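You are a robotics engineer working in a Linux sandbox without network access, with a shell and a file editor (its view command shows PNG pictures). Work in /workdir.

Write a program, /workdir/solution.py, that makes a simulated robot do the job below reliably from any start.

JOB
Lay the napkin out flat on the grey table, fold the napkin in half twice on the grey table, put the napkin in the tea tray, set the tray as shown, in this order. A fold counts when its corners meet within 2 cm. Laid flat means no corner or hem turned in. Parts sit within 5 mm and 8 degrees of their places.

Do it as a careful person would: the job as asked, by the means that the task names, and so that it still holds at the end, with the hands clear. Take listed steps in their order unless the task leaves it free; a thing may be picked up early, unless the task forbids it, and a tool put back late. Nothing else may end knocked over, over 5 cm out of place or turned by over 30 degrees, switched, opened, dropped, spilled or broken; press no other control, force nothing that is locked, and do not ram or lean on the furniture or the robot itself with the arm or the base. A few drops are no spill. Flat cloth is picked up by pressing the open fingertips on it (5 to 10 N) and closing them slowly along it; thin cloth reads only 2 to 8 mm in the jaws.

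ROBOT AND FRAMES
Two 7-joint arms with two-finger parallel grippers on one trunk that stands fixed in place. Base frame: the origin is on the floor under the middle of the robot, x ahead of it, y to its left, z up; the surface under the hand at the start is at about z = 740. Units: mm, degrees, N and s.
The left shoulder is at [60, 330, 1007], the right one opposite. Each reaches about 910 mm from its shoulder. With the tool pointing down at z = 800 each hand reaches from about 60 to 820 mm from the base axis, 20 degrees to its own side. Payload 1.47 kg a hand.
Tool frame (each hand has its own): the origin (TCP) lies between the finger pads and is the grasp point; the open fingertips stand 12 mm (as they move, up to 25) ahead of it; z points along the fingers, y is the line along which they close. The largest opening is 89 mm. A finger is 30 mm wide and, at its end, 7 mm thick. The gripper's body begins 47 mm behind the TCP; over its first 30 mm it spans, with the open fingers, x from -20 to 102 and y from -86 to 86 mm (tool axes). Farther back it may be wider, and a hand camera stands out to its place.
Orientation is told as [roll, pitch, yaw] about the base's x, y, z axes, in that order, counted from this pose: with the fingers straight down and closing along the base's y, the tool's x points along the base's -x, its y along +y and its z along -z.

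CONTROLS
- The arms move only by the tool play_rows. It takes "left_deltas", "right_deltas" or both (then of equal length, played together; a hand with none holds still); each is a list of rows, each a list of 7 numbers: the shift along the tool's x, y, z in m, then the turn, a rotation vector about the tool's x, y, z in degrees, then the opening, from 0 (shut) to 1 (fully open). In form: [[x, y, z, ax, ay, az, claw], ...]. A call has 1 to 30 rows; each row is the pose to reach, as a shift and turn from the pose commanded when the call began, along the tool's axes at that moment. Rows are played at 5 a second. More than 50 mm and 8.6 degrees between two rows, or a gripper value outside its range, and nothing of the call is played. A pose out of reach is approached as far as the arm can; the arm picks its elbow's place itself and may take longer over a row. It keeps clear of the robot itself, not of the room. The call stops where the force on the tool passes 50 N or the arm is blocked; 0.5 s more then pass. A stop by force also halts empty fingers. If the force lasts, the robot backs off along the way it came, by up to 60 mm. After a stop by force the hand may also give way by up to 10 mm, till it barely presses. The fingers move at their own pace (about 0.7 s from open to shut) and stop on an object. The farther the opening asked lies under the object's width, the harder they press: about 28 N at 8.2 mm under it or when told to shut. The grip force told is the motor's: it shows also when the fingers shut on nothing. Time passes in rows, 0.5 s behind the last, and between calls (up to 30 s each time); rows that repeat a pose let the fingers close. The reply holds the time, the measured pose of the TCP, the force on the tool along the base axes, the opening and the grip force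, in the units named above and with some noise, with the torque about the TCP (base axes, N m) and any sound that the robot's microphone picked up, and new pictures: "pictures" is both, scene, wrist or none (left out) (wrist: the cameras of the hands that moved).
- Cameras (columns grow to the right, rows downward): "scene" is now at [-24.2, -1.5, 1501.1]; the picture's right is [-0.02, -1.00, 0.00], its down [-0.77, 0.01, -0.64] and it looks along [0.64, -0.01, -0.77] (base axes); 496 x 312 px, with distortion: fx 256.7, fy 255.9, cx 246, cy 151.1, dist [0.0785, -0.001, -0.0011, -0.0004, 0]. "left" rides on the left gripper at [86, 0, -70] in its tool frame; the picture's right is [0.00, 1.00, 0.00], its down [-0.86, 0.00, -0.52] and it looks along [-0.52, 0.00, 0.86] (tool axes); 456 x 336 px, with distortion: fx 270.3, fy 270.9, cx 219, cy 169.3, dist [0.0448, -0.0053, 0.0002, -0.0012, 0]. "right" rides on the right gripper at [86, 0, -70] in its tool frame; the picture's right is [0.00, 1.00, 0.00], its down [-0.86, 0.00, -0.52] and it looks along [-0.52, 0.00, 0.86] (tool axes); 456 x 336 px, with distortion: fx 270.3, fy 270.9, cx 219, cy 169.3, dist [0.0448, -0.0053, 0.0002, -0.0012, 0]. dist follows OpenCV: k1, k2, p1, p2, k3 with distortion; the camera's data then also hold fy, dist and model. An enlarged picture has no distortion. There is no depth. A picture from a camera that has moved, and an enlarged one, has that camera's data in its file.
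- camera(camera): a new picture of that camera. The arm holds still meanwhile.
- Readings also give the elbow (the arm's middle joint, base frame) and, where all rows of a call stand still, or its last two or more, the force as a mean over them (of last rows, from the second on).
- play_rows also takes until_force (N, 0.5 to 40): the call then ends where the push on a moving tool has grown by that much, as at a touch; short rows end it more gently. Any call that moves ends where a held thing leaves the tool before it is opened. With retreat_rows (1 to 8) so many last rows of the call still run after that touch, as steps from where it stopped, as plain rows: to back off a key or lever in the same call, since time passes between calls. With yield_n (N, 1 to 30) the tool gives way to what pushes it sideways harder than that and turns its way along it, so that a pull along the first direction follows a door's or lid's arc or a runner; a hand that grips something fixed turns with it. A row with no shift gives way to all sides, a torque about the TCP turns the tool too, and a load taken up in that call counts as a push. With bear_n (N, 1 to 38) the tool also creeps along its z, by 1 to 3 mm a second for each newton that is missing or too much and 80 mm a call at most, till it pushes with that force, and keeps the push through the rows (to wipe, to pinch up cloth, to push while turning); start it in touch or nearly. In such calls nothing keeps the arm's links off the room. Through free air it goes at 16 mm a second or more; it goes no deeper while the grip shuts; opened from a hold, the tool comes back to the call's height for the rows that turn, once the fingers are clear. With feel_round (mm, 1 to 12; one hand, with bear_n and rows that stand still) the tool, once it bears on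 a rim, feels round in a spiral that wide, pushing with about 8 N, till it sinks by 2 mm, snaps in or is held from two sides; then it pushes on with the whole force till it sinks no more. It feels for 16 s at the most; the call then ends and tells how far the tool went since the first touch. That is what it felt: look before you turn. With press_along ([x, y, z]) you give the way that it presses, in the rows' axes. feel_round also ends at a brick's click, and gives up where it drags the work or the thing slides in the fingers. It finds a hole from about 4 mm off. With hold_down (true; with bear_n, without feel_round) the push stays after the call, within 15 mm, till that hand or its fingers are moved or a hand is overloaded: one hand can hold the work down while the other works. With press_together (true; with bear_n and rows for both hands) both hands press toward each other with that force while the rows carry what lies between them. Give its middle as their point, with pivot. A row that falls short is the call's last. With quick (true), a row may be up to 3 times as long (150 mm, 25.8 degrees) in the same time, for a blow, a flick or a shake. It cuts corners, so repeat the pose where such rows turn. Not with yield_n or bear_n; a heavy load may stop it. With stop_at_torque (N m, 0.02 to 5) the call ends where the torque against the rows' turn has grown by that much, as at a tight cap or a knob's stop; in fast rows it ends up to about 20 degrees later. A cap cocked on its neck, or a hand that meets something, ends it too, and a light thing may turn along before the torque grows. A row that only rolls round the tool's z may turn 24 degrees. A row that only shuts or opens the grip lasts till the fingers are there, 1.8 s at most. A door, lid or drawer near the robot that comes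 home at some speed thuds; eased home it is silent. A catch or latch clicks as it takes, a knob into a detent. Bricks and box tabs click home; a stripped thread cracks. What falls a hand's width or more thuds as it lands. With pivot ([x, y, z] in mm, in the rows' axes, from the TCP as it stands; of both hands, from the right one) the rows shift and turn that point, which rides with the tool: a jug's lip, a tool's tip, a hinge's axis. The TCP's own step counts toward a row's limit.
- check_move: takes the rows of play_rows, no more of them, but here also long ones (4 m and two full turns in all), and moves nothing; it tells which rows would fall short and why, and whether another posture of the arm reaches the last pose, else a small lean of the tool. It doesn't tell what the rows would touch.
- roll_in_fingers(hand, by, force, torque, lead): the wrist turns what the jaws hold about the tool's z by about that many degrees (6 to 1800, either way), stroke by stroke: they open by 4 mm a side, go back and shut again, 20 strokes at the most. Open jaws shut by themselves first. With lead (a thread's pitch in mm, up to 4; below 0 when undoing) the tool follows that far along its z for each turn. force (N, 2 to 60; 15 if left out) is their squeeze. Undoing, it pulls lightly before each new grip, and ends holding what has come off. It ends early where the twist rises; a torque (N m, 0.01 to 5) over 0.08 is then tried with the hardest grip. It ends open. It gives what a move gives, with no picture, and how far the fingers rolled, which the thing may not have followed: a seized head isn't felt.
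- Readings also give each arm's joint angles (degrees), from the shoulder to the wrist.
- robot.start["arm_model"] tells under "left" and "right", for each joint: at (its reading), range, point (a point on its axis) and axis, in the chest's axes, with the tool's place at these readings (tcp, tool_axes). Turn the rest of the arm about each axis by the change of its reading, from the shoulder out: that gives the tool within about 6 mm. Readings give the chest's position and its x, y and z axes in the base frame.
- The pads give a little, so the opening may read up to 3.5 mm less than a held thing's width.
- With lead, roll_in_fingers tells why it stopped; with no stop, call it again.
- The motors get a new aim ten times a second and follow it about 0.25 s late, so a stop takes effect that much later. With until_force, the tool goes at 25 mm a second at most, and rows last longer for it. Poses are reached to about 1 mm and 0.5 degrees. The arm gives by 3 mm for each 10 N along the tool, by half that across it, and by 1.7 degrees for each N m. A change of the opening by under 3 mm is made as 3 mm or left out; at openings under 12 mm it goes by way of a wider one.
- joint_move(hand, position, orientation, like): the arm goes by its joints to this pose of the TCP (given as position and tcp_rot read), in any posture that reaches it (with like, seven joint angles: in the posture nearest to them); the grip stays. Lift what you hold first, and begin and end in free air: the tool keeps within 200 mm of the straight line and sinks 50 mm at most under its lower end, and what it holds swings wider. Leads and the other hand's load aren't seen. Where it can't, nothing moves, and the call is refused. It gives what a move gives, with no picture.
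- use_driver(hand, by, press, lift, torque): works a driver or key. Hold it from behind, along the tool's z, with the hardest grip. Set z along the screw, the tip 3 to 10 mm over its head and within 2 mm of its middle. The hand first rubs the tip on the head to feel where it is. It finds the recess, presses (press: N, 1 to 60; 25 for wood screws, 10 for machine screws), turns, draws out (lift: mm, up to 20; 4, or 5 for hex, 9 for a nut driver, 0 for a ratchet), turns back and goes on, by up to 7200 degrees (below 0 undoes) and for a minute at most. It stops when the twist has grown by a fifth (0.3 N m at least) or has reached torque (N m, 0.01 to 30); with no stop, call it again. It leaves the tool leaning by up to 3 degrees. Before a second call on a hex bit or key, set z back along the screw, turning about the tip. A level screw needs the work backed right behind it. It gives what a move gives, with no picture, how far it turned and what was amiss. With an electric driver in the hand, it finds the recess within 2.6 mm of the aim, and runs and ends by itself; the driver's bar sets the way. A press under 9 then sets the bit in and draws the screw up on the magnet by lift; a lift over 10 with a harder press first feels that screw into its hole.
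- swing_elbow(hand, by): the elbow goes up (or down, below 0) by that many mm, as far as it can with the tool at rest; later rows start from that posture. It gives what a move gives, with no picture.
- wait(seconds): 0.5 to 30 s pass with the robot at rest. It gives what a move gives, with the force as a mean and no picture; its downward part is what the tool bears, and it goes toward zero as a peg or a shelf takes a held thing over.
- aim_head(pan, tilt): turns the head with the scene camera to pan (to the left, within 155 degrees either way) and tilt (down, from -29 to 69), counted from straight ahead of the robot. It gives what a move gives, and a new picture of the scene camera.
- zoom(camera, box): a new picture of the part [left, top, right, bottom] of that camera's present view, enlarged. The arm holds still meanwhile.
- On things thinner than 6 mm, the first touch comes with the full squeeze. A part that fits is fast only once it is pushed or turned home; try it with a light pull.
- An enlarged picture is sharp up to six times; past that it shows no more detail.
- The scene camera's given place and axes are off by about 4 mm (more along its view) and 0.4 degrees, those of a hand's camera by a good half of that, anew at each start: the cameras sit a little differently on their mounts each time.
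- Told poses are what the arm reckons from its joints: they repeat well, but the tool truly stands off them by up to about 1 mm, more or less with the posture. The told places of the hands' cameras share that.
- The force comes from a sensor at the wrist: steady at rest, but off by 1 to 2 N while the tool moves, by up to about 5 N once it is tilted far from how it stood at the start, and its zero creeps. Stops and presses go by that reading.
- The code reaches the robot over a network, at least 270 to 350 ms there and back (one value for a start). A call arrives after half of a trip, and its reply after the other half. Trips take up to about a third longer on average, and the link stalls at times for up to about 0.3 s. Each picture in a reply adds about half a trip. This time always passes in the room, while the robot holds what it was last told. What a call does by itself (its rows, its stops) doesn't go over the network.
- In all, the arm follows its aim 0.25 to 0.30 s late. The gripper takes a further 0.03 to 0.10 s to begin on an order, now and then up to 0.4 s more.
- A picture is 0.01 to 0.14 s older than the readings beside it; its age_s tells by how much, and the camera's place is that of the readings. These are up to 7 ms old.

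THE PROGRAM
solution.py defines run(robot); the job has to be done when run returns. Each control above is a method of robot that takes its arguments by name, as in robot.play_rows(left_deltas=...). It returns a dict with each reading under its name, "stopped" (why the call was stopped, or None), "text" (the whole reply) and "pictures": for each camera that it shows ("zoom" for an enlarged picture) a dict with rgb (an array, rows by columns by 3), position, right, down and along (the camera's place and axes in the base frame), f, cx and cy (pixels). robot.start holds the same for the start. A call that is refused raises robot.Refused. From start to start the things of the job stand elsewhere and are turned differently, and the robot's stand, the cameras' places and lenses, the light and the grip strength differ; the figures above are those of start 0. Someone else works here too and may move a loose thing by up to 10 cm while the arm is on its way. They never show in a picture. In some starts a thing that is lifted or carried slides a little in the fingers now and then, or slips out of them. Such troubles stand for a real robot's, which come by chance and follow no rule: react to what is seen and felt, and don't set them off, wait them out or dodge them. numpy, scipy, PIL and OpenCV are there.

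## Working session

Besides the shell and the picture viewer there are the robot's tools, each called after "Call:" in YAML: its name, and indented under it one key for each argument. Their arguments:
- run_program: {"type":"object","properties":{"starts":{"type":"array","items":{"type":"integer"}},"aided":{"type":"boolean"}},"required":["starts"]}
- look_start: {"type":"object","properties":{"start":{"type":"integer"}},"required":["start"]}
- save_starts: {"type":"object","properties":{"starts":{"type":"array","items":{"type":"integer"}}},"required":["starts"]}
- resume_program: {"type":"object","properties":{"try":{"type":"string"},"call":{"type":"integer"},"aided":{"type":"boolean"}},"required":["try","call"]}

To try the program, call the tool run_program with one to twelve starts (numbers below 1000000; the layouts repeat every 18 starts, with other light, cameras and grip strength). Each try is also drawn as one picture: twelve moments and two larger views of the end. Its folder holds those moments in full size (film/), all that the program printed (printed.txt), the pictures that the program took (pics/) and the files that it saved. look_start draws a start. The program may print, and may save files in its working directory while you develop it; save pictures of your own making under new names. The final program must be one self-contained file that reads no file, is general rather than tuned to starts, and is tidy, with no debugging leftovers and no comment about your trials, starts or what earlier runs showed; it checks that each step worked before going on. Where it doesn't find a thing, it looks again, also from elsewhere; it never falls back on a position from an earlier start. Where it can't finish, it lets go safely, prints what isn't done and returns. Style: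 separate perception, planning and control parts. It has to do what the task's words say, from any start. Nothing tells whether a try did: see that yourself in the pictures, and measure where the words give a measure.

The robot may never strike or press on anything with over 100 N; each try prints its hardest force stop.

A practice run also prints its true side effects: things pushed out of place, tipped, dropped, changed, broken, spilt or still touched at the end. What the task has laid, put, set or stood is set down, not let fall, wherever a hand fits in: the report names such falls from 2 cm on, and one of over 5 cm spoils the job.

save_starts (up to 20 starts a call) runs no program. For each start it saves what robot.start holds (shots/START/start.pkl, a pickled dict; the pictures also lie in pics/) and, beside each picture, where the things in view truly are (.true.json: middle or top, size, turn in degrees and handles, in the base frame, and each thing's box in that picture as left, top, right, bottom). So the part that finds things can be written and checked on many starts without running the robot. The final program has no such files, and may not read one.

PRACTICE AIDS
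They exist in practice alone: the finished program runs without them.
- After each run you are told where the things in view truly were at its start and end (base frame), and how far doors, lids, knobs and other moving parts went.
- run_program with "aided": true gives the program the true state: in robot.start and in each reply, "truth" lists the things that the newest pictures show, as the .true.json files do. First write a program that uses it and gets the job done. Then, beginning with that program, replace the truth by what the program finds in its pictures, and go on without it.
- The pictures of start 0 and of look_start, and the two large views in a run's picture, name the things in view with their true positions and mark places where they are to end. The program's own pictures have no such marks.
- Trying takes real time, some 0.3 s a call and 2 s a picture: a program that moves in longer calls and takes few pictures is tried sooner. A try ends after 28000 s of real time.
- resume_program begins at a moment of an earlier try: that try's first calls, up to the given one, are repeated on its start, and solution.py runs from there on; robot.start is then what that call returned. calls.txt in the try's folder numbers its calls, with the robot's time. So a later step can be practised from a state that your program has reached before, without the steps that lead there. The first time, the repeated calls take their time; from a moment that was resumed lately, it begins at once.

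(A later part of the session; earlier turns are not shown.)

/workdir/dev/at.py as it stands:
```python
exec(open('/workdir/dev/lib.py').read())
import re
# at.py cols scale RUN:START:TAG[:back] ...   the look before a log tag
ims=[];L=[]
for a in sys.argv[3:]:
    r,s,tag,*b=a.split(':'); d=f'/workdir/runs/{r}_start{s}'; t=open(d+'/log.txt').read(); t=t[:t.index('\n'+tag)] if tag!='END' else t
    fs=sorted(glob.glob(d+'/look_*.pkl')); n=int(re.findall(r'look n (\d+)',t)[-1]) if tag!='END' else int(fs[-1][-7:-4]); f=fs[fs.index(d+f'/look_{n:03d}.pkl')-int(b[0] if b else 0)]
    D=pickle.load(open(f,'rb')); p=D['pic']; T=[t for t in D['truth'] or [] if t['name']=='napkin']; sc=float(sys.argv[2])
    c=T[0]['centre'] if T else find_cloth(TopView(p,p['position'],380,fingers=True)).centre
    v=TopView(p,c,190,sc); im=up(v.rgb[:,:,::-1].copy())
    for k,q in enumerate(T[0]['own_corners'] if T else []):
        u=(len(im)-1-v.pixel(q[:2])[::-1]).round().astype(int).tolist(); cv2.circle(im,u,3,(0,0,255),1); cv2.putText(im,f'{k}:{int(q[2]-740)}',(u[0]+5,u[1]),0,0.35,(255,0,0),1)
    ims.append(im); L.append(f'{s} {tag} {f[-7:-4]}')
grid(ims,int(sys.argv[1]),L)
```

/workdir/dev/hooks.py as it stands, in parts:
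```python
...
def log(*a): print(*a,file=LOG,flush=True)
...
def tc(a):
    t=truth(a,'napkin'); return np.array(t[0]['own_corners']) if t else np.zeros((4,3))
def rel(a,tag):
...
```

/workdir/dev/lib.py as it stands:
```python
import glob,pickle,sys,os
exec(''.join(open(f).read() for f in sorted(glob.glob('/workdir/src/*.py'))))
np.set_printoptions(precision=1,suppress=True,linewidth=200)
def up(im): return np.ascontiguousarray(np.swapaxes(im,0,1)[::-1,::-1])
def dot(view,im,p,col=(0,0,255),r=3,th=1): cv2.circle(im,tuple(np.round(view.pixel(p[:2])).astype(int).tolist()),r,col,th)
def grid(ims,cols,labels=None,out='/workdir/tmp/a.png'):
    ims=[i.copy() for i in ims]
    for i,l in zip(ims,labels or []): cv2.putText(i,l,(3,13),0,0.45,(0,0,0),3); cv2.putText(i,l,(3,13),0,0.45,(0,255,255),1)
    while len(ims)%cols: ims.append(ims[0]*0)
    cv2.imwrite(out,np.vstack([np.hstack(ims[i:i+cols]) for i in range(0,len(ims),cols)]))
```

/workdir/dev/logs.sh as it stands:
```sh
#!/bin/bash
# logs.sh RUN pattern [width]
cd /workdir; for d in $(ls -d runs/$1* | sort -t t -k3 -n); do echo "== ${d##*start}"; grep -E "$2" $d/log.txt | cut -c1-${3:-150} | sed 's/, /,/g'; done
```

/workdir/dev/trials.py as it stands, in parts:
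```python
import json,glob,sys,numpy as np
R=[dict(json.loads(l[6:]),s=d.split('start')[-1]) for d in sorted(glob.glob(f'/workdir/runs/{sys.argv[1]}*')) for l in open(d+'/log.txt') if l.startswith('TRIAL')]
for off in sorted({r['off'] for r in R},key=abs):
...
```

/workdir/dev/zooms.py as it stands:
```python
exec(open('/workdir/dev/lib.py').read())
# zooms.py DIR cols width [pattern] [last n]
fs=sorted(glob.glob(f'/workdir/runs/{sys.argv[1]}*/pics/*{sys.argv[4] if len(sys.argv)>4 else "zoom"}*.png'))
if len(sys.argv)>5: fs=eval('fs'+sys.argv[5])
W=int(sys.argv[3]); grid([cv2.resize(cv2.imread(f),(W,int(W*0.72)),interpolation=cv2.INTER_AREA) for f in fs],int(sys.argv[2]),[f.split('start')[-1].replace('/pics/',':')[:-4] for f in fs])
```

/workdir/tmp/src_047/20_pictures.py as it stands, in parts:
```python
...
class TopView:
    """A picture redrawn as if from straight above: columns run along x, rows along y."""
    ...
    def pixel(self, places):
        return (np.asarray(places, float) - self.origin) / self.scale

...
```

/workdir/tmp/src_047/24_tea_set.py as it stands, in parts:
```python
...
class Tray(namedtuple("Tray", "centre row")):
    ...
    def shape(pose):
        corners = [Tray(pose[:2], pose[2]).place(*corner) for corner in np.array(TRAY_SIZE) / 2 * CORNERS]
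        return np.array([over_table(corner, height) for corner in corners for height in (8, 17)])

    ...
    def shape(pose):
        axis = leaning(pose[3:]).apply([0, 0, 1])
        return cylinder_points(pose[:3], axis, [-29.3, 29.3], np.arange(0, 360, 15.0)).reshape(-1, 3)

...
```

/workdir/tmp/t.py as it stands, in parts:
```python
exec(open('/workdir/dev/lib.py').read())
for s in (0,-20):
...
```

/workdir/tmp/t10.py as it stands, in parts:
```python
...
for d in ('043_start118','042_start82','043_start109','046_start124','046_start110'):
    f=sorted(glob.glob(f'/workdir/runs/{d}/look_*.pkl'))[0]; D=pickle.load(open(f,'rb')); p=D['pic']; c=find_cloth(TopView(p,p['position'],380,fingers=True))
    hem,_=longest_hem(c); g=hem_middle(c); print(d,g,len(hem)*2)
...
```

```bash
cd /workdir; bash dev/logs.sh 048 '^ASYM|^GAPS|^off|Failed|Slipped|Error|NOTE|^FLAT' 135 | grep -v "raise " | tr '\n' ';' | sed 's/;==/\n==/g; s/  */ /g' | cut -c1-700
```

```text
== 144;FLAT [289. 294. 294. 287.] [7. 1. 1. 1.];ASYM 58 true [-0. 3.] seen [2,9] w 1.9 1.9;NOTE 61 right hand out of reach,approached as far as the arm can: row 5 (row 5: the arm is stretched; short by 5.0 mm and 0.0 degrees);GAPS1 [7.5 5.2] [[-4,-4,5],[1,-5,1]];<run_path>.Failed: a place is out of reach
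== 147;FLAT [290. 291. 292. 287.] [10. 1. 1. 5.];ASYM 41 true [-3. 0.] seen [-2,0] w 2.0 2.0;GAPS1 [10.3 9. ] [[0,5,9],[-1,8,4]];GAPS2 9.5 [[-1,0,1],[-1,8,5],[0,0,0],[0,5,1]];GAPS3 22.2 [[1,3,1],[-5,-1,2],[13,-14,3],[0,0,0]];off [-1.3 -4.6]
== 148;FLAT [285. 297. 295. 290.] [2. 4. 1. 1.];ASYM 56 true [0. 0.] seen [-2,15] w 2.1 2.1;ASYM 71 true [-0. 3.] seen [1,17] w 2.1 2.1;ASYM 86 true [1. 0.] seen [-1,15] w 2.1 2.1;GAPS1 [267.9 285.3] [[-256,79,0],[-272,86,0]];<run_path>.Failed: the napkin could not be pinched at its middle
== 149;FLAT [284. 291. 290. 283.] [17. 1. 1. 1.];ASYM 42 true [-2. 3.] seen [-6,6] w 2.2 2.2;GAPS1 [20.5 8.1] [[3,-11,17],[1,-8,0]];NOTE 64 left hand out of reach,approached as far as the arm can: row 21 (row 21: joint 1 at its end (1 is at the shoulder); short by 1;GAPS2 68.4 [[11,-4,8],[19,47,37],[0,0,0],[2,-8,0]];<run_path>.Failed: a place is out of reach
== 150;FLAT [285. 292. 295. 288.] [13. 1. 1. 1.];ASYM 56 true [-2. -1.] seen [-2,-5] w 2.0 2.0;GAPS1 [15. 6.2] [[0,-9,12],[1,-6,1]];GAPS2 10.4 [[6,-7,1],[6,-8,3],[0,0,0],[0,-7,0]];GAPS3 38.3 [[0,0,0],[0,1,4],[9,-36,0],[4,-8,0]];off [ 1.7 -5.3]
== 151;FLAT [289. 292. 294. 285.] [3. 1. 1. 1.];ASYM 58 true [-3. 3.] seen [-5,6] w 2.1 2.1;GAPS1 [9.4 7.6] [[-4,-8,3],[3,-7,0]];GAPS2 10.4 [[3,-4,1],[6,-8,3],[0,0,0],[1,-8,0]];GAPS3 19.1 [[0,0,0],[-4,-1,3],[7,-15,0],[-12,-13,0]];off [ 0.8 -11.5]
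== 152;FLAT [292. 286. 292. 290.] [ 1. 1. 1. 10.];ASYM 62 true [1. 5.] seen [-1,5] w 2.0 2.0;NOTE 65 right hand out of reach,approached as far as the arm can: row 5 (row 5: the arm is stretched; short by 6.0 mm and 0.0 degrees);GAPS1 [ 5.4 10.8] [[-2,-4,3],[4,0,10]];<run_path>.Failed: a place is out of reach
== 153;FLAT [291. 295. 296. 285.] [3. 1. 1. 1.];ASYM 58 true [-1. 2.] seen [1,3] w 2.0 2.0;GAPS1 [7.9 5.4] [[-3,-7,2],[2,-5,0]];GAPS2 8.1 [[0,0,0],[0,-3,4],[1,4,0],[3,-1,0]];GAPS3 19.7 [[0,0,0],[0,-4,3],[6,-16,0],[-4,1,0]];off [-0.1 -3.3]
== 154;FLAT [287. 292. 294. 286.] [1. 1. 1. 1.];ASYM 138 true [2. 1.] seen [-4,9] w 2.0 2.0;ASYM 153 true [1. 2.] seen [-2,9] w 2.0 2.0;GAPS1 [5.2 3.2] [[-1,-5,1],[1,-3,0]];GAPS2 10.0 [[2,-4,7],[1,-6,8],[0,0,0],[0,-4,0]];GAPS3 33.7 [[-9,25,13],[-9,24,14],[0,0,0],[-26,-1,0]];off [ 1.6 -10. ]
== 155;FLAT [289. 293. 294. 283.] [5. 1. 1. 1.];ASYM 56 true [-2. 1.] seen [2,2] w 1.9 1.9;GAPS1 [10.4 5.4] [[-3,-8,6],[2,-5,0]];GAPS2 12.4 [[2,-4,1],[9,-8,3],[0,0,0],[1,-6,0]];GAPS3 20.6 [[0,0,0],[-6,-1,4],[3,-16,0],[-16,-13,0]];off [-0.5 -4.2]
== 157;FLAT [290. 293. 294. 289.] [1. 1. 1. 1.];ASYM 56 true [2. 7.] seen [2,5] w 1.9 1.9;NOTE 59 right hand out of reach,approached as far as the arm can: row 6 (row 6: the arm is stretched; short by 13.0 mm and 0.0 degrees;GAPS1 [7. 7.3] [[-2,-6,3],[2,-7,0]];<run_path>.Failed: a place is out of reach
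== 161;FLAT [263. 291. 295. 288.] [1. 1. 1. 1.];ASYM 121 true [16. -2.] seen [8,-4] w 1.9 1.9;ASYM 135 true [2. 1.] seen [6,-2] w 1.9 1.9;GAPS1 [4.1 5.1] [[1,4,0],[0,5,1]];GAPS2 16.8 [[5,-3,15],[3,1,16],[0,0,0],[-1,4,1]];GAPS3 30.4 [[9,22,19],[10,19,20],[11,14,6],[0,0,0]];off [-4.1 -8.3];
```

```bash
cd /workdir && python3 dev/zooms.py 048 4 330 zoom '[:12]'
```

```text
(no output)
```

View /workdir/tmp/a.png

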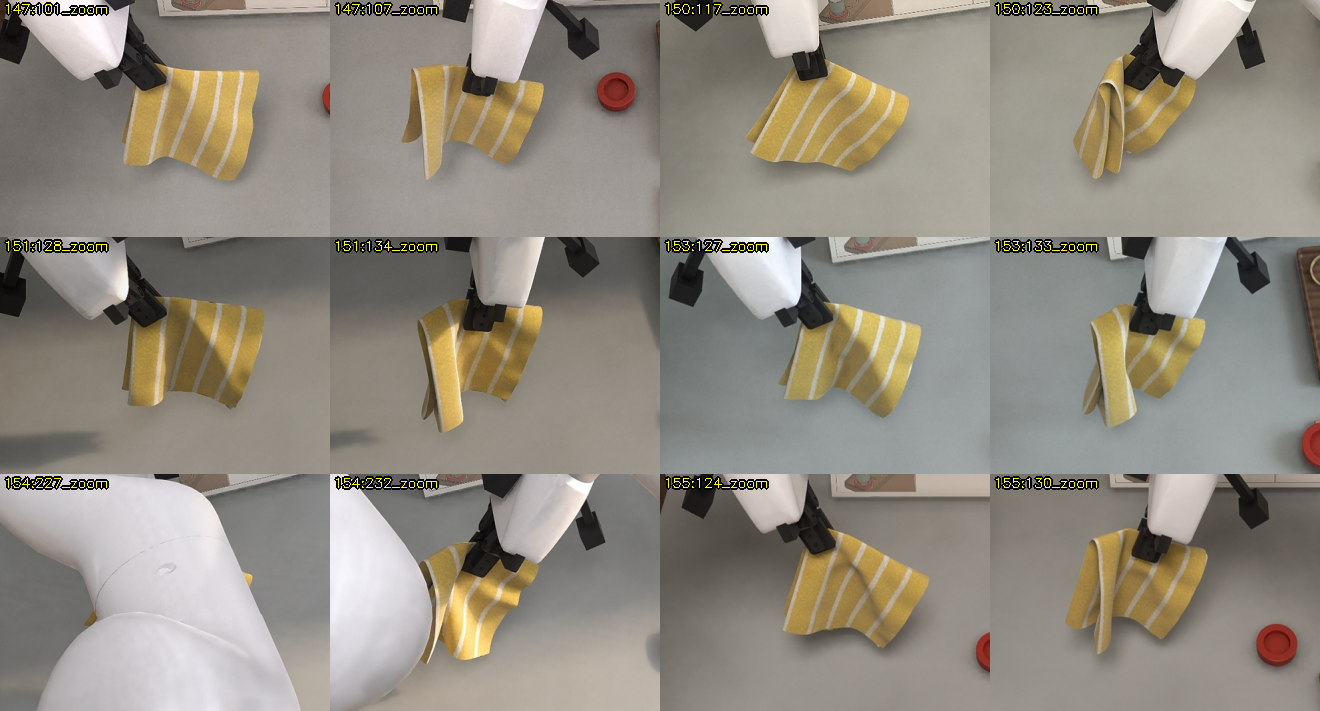

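```bash
cd /workdir && cat > dev/ends.py <<'E'
exec(open('/workdir/dev/lib.py').read())
ims=[];L=[]
for d in [d for a in sys.argv[3:] for d in sorted(glob.glob(f'/workdir/runs/{a}*'))]:
    if 'GAPS3' not in open(d+'/log.txt').read(): continue
    f=sorted(glob.glob(d+'/look_*.pkl'))[-1]; D=pickle.load(open(f,'rb')); T=[t for t in D['truth'] if t['name']=='napkin'][0]
    v=TopView(D['pic'],T['centre'],112,float(sys.argv[2]),748); im=up(v.rgb[:,:,::-1].copy())
    for k,q in enumerate(T['own_corners']):
        u=(len(im)-1-v.pixel(q[:2])[::-1]).round().astype(int).tolist(); cv2.circle(im,u,2,(0,0,255),1); cv2.putText(im,f'{k}',(u[0]+3,u[1]),0,0.35,(255,0,0),1)
    ims.append(im); L.append(d[14:17]+':'+d.split('start')[-1])
grid(ims,int(sys.argv[1]),L)
E
python3 dev/ends.py 4 0.8 048
```

```text
(no output)
```

View /workdir/tmp/a.png

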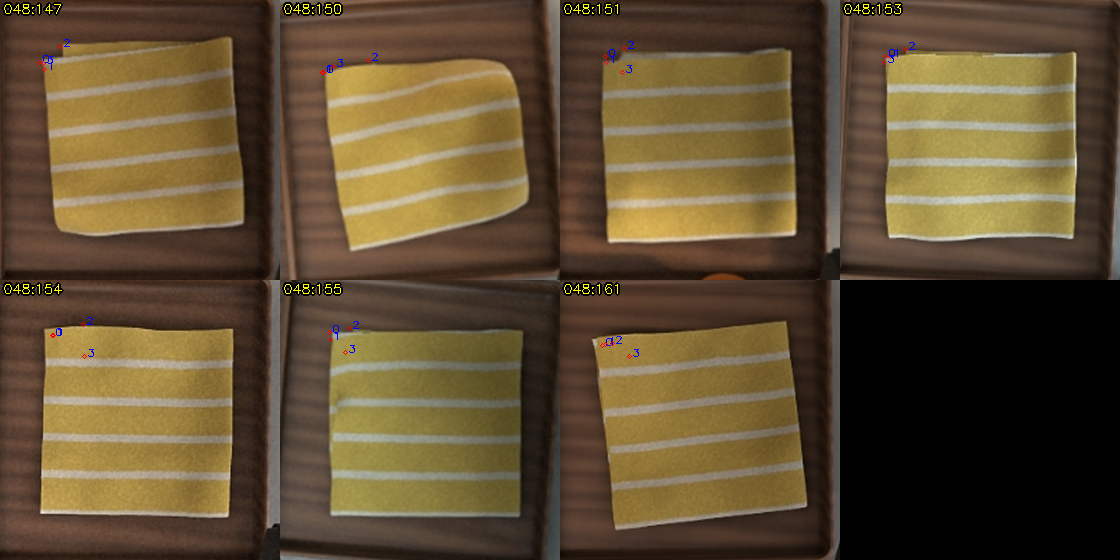

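```bash
cd /workdir && for s in 147 151 153 154 155; do echo == $s; sed -n '/^GAPS2/,$p' runs/048_start$s/log.txt | grep -E "^look|^zoom|^scoop|^lift|^hand|^lay|^stowed" | python3 -c "
import sys,re,ast,numpy as np
for l in sys.stdin:
    m=re.search(r'\[\[.*\]\]',l)
    if m:
        C=np.array(ast.literal_eval(m.group())); print(l.split()[0],re.search(r'\d+',l).group(),C[0].tolist(),(C[1:]-C[0]).tolist())
" | sed 's/, /,/g' | uniq -f2 | tr '\n' ';'; echo; done; cat runs/048_start155/calls.txt | tail -32 | tr '\n' ';'
```

```text
== 147
look 72 [404,339,3] [[-6,6,4],[1,1,-1],[-2,4,0]];scoop 74 [403,341,3] [[-6,6,4],[1,1,-1],[-2,4,0]];lift_pack 75 [367,413,42] [[-2,-10,7],[-2,6,-1],[2,4,1]];zoom 77 [399,124,54] [[17,7,4],[-7,-2,1],[-3,4,1]];hand_over 81 [411,126,53] [[15,4,5],[-5,-6,2],[0,3,1]];zoom 82 [410,127,53] [[15,3,5],[-5,-6,1],[0,3,0]];lay_in 85 [594,-241,7] [[-6,-4,1],[12,-17,2],[-1,-3,-1]];
== 151
look 95 [446,194,2] [[4,-1,2],[-4,1,-1],[2,-4,-1]];scoop 97 [446,196,2] [[3,0,2],[-5,1,-1],[1,-4,-1]];lift_pack 98 [409,272,45] [[3,-8,2],[-5,9,0],[3,11,-1]];zoom 100 [450,13,59] [[14,4,1],[-11,1,2],[-12,8,-1]];hand_over 104 [463,16,57] [[11,2,3],[-8,0,3],[-9,4,-1]];zoom 105 [463,16,57] [[12,2,3],[-8,0,3],[-9,5,-1]];lay_in 108 [672,-400,6] [[-4,-1,3],[7,-15,0],[-12,-13,0]];
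== 153
look 95 [403,239,1] [[2,-2,4],[-2,3,0],[3,1,0]];scoop 97 [403,240,1] [[1,0,4],[-2,3,0],[3,1,0]];lift_pack 98 [374,311,42] [[-2,-8,2],[-8,15,4],[2,8,1]];zoom 100 [401,27,51] [[6,0,4],[-13,-5,7],[-4,4,1]];hand_over 104 [422,26,50] [[5,-3,5],[-7,-3,6],[1,5,1]];zoom 105 [423,26,50] [[6,-4,5],[-7,-3,6],[1,5,1]];lay_in 108 [600,-347,6] [[0,-4,3],[6,-16,0],[-4,1,0]];
== 154
look 184 [451,195,8] [[0,-1,1],[-4,1,-7],[-1,-1,-7]];scoop 186 [450,197,9] [[-1,0,1],[-4,1,-8],[-1,-2,-8]];lift_pack 187 [413,263,46] [[2,-6,1],[-3,17,-1],[0,17,0]];zoom 189 [467,65,48] [[7,2,1],[-18,-1,0],[-17,2,1]];hand_over 193 [456,67,47] [[4,-2,2],[-14,-17,1],[-19,-8,6]];zoom 194 [457,67,48] [[3,-2,1],[-15,-17,0],[-20,-7,5]];lay_in 197 [673,-425,20] [[0,-1,1],[9,-25,-13],[-17,-26,-13]];
== 155
look 93 [501,292,2] [[8,3,2],[-4,2,-1],[1,-1,-1]];scoop 95 [500,294,2] [[7,4,2],[-4,2,-1],[1,-2,-1]];lift_pack 96 [465,375,42] [[6,-9,4],[-1,11,0],[5,10,-1]];zoom 98 [517,75,52] [[10,4,4],[-13,2,1],[-10,8,-1]];hand_over 102 [520,73,52] [[7,4,5],[-14,3,1],[-12,6,-1]];zoom 103 [520,73,52] [[8,4,5],[-13,3,1],[-12,7,-1]];lay_in 106 [714,-342,6] [[-6,-1,4],[3,-16,0],[-16,-13,0]];
78 191.5 s play_rows;79 194.6 s play_rows;80 197.1 s joint_move;81 198.6 s play_rows;82 198.9 s camera;83 201.8 s play_rows;84 203.3 s joint_move;85 203.6 s camera;86 206.2 s play_rows;87 206.5 s camera;88 209.5 s play_rows;89 213.4 s play_rows;90 214.9 s play_rows;91 217.9 s joint_move;92 219.4 s play_rows;93 219.7 s camera;94 223.8 s play_rows;95 227.1 s play_rows;96 230.1 s play_rows;97 233.4 s play_rows;98 233.8 s zoom;99 237.2 s joint_move;100 238.7 s play_rows;101 248.8 s play_rows;102 252.1 s play_rows;103 252.4 s zoom;104 257.5 s play_rows;105 261.8 s play_rows;106 264.9 s play_rows;107 268.2 s play_rows;108 270.7 s play_rows;109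 271.0 s camera;
```

```bash
cd /workdir && for s in 154 161; do echo == $s; sed '/^FLAT/q' runs/048_start$s/log.txt | grep -E "^sheet|^look" | paste - - | sed 's/, /,/g' | awk '{printf "%s %s %s | ", $3,$6,$7; for(i=13;i<=NF;i++) printf "%s ",$i; print ""}' ; done; grep -A3 "^NOTE 64" runs/048_start149/log.txt | cut -c1-250 | head -3; python3 dev/at.py 4 1.15 048:161:FLAT 048:161:FLAT:1 048:148:ASYM 048:154:FLAT:3
```

```text
== 154
5 [[509,224,1],[587,261,19],[638,106,1],[457,156,2]] 0.34 | [539.5 163.4] [193.1 211.1] 40.7 59.7 37.3 True 1 
11 [[509,170,1],[568,212,4],[634,-4,1],[407,-13,2]] 0.54 | [534.4 59.7] [227.5 300.8] -22.2 131.3 97.3 True 3 
17 [[537,271,1],[635,362,1],[670,82,1],[438,92,3]] 0.68 | [529.1 206. ] [249.7 284.4] 5.8 84.0 78.2 True 0 
23 [[454,175,1],[578,242,1],[624,-46,1],[364,-47,2]] 0.81 | [464.8 77.5] [282. 288.5] 8.1 78.2 43.0 True 0 
30 [[444,165,1],[598,270,1],[626,-15,1],[372,-34,1]] 0.82 | [478.9 104. ] [281.1 275.6] 5.8 71.9 47.9 True 0 
38 [[404,298,1],[568,378,-2],[582,87,1],[324,93,1]] 0.86 | [431.9 218.6] [283.3 287. ] 4.1 69.6 45.5 False 2 
44 [[395,230,1],[678,219,1],[657,-70,1],[396,-28,1]] 0.95 | [522.7 81. ] [284.4 288.2] -4.5 9.8 14.3 True 2 
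51 [[379,250,1],[666,224,1],[653,-68,1],[395,-15,1]] 0.96 | [515.3 89.5] [284.8 285.5] -4.4 17.2 16.0 False 2 
57 [[368,308,1],[655,358,1],[716,77,1],[451,53,1]] 0.97 | [540.5 189.2] [286.9 291.1] 11.3 15.0 14.9 True 2 
63 [[298,199,-8],[583,250,1],[643,-36,1],[376,-58,1]] 0.99 | [468.3 79.4] [291.6 290.2] 10.7 15.1 15.5 False 2 
70 [[317,201,1],[590,261,1],[637,-17,1],[376,-57,1]] 0.91 | [474.5 88. ] [280.8 274.7] 10.7 13.6 9.5 True 2 
78 [[345,352,1],[630,305,1],[570,24,1],[316,95,2]] 0.94 | [459.3 188.8] [280.8 284.9] -11.4 8.9 10.2 False 2 
84 [[419,257,1],[703,212,1],[652,-76,1],[394,-6,1]] 0.96 | [534.8 90.3] [287.9 286.6] -10.2 9.5 12.8 True 2 
91 [[411,272,1],[693,217,1],[651,-73,1],[395,5,1]] 0.95 | [530.1 99.3] [284.5 284.8] -10.4 15.4 13.7 True 2 
99 [[374,313,1],[661,353,1],[716,76,1],[442,50,1]] 0.96 | [543.4 191.9] [282.7 291.3] 10.0 12.9 11.6 True 2 
105 [[301,202,-3],[589,247,1],[645,-38,1],[374,-58,1]] 0.98 | [471.9 80.2] [289.6 289.6] 10.0 13.9 14.1 False 2 
112 [[318,196,1],[586,252,1],[637,-24,1],[374,-61,1]] 0.91 | [472.4 79.7] [279.1 276.5] 10.5 10.7 11.9 True 2 
120 [[347,355,1],[631,298,1],[563,19,1],[309,99,-12]] 0.94 | [456.7 188.4] [282.1 286. ] -13.2 8.9 12.8 False 2 
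126 [[423,262,1],[706,213,1],[653,-74,1],[364,-18,1]] 0.97 | [537.1 93.9] [288.3 286.2] -10.9 6.2 2.2 True 2 
== 161
5 [[441,355,1],[552,410,2],[627,275,1],[452,267,9]] 0.38 | [497.6 301.7] [192.2 209. ] 33.6 57.6 26.6 True 0 
11 [[425,241,1],[499,236,1],[562,-41,1],[389,6,1]] 0.56 | [435.3 83.2] [202.8 296.4] 12.5 72.6 43.2 True 0 
17 [[394,405,1],[591,462,1],[673,181,1],[434,172,1]] 0.88 | [504.9 284.1] [274.7 288.8] 15.5 29.7 23.4 True 0 
25 [[288,177,1],[470,256,1],[590,-10,1],[349,-54,1]] 0.87 | [403.4 68.2] [275.7 288.2] 23.3 33.9 22.3 True 2 
32 [[304,163,1],[477,280,2],[584,21,1],[352,-45,1]] 0.85 | [398.8 81. ] [286.4 272.1] 25.6 56.4 37.9 True 2 
40 [[326,440,1],[546,407,2],[477,125,1],[259,225,-6]] 0.85 | [384.7 290.8] [254.7 283.4] -12.8 18.7 16.8 False 2 
46 [[446,254,1],[670,212,2],[600,-72,1],[315,5,1]] 0.92 | [493.4 101.9] [288.1 283.9] -14.7 36.7 7.5 True 2 
53 [[434,279,1],[656,216,2],[601,-68,1],[323,22,1]] 0.89 | [491.6 112.7] [271.5 278.9] -16.3 18.8 3.1 True 2 
61 [[390,398,1],[611,456,1],[701,198,1],[419,116,1]] 0.89 | [516.4 288.3] [276.2 284.8] 15.7 18.9 2.8 True 2 
67 [[281,211,1],[505,279,1],[594,2,1],[307,-74,1]] 0.94 | [409.6 100.3] [285. 285.6] 15.7 21.0 2.3 False 2 
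74 [[290,213,1],[516,300,1],[591,19,1],[311,-66,1]] 0.95 | [414.2 116.2] [286.7 287.8] 15.4 25.9 10.1 True 2 
82 [[308,446,1],[560,403,1],[499,121,1],[261,189,-41]] 0.91 | [391.6 290. ] [278.7 286.4] -12.4 23.8 15.3 False 2 
88 [[414,264,1],[669,214,1],[602,-71,1],[315,-2,1]] 0.96 | [494. 102.7] [287.1 287.5] -14.1 11.7 3.1 True 2 
95 [[403,285,1],[654,219,1],[598,-65,1],[320,19,1]] 0.91 | [489.3 114.4] [278.7 276.2] -14.2 10.7 2.0 True 2 
103 [[361,391,1],[612,458,1],[698,197,1],[417,109,1]] 0.93 | [513.5 286.2] [279.2 287.9] 16.7 11.0 2.9 True 2 
109 [[326,225,1],[589,220,1],[589,-71,1],[294,-61,1]] 0.96 | [444.2 76.5] [282.3 292.3] -1.4 7.3 2.6 True 2 
NOTE 64 left hand out of reach, approached as far as the arm can: row 21 (row 21: joint 1 at its end (1 is at the shoulder); short by 12.0 mm and 2.0 degrees)
GAPS2 68.4 [[11, -4, 8], [19, 47, 37], [0, 0, 0], [2, -8, 0]]
o("left", *[pose(start + share * (end - start), height, lean) for share, height, lean in path], step=20)
```

View /workdir/tmp/a.png

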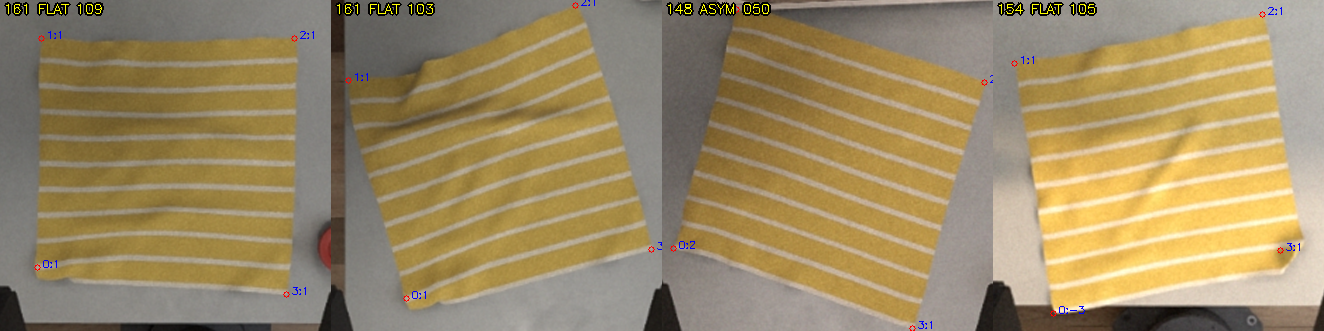

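```bash
cd /workdir && cat dev/ik.py; python3 - <<'E'
import pickle,glob
s=pickle.load(open(sorted(glob.glob('/workdir/shots/*/start.pkl'))[0],'rb'))
m=s['arm_model']['left']
print([ (j['range']) for j in (m['joints'] if 'joints' in m else m)] if True else '')
E
ls runs/048_start149/ runs/048_start149/film | tr '\n' ' '; grep -A12 "^STOPPED\|^NOTE" runs/048_start149/log.txt | cut -c1-160 | head -3
```

```text
exec(open('/workdir/dev/lib.py').read())
S0=pickle.load(open('/workdir/shots/0/start.pkl','rb')); M=S0['arm_model']
def fk(h,q):
    m=M[h]; R=np.eye(3); t=np.zeros(3); pts=[]
    for k,qq in enumerate(q):
        p=np.array(m['point'][k],float); Rj=Rotation.from_rotvec(np.array(m['axis'][k])*np.radians(qq-m['at'][k])).as_matrix()
        pts.append(R@p+t); t=R@(p-Rj@p)+t; R=R@Rj
    return R@np.array(m['tcp'])+t+[0,0,1007], R@np.array(m['tool_axes']).T, np.array(pts)+[0,0,1007]
def ik(h,pose,q0,w=0.02):
    lo,hi=np.array(M[h]['range'],float).T; A=axes_of(pose); q0=np.clip(q0,lo+2,hi-2)
    def f(q):
        p,R,_=fk(h,q); return np.r_[p-pose[:3],3*Rotation.from_matrix(A.T@R).as_rotvec(degrees=True),w*(q-q0)]
    r=optimize.least_squares(f,q0,bounds=(lo+1,hi-1),max_nfev=40); return r.x,np.linalg.norm(r.fun[:6])
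runs/048_start149/: calls.txt film film.png log.txt look_005.pkl look_011.pkl look_017.pkl look_023.pkl look_030.pkl look_032.pkl look_034.pkl look_036.pkl look_049.pkl look_055.pkl look_061.pkl pic_003.pkl pic_005.pkl pic_011.pkl pic_017.pkl pic_023.pkl pic_030.pkl pic_032.pkl pic_034.pkl pic_036.pkl pic_041.pkl pic_042.pkl pic_049.pkl pic_055.pkl pic_061.pkl pics printed.txt solution.py  runs/048_start149/film: 00_0s.png 01_15s.png 02_29s.png 03_42s.png 04_53s.png 05_67s.png 06_86s.png 07_102s.png 08_114s.png 09_128s.png 10_147s.png 11_155s.png NOTE 64 left hand out of reach, approached as far as the arm can: row 21 (row 21: joint 1 at its end (1 is at the shoulder); short by 12.0 mm and 2.0 degrees)
GAPS2 68.4 [[11, -4, 8], [19, 47, 37], [0, 0, 0], [2, -8, 0]]
o("left", *[pose(start + share * (end - start), height, lean) for share, height, lean in path], step=20)Traceback (most recent call last):
  File "<stdin>", line 4, in <module>
TypeError: string indices must be integers, not 'str'
```

```bash
cd /workdir && python3 - <<'E'
exec(open('/workdir/dev/lib.py').read())
ims=[]
for s in (147,153,155):
    fs=sorted(glob.glob(f'runs/048_start{s}/pics/*scene*.png')); ims.append(cv2.imread(fs[-1]))
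fs=sorted(glob.glob('runs/048_start149/film/*')); im=cv2.imread(fs[-1]); ims.append(cv2.resize(im,ims[0].shape[1::-1]))
grid(ims,2)
E
```

```text
(no output)
```

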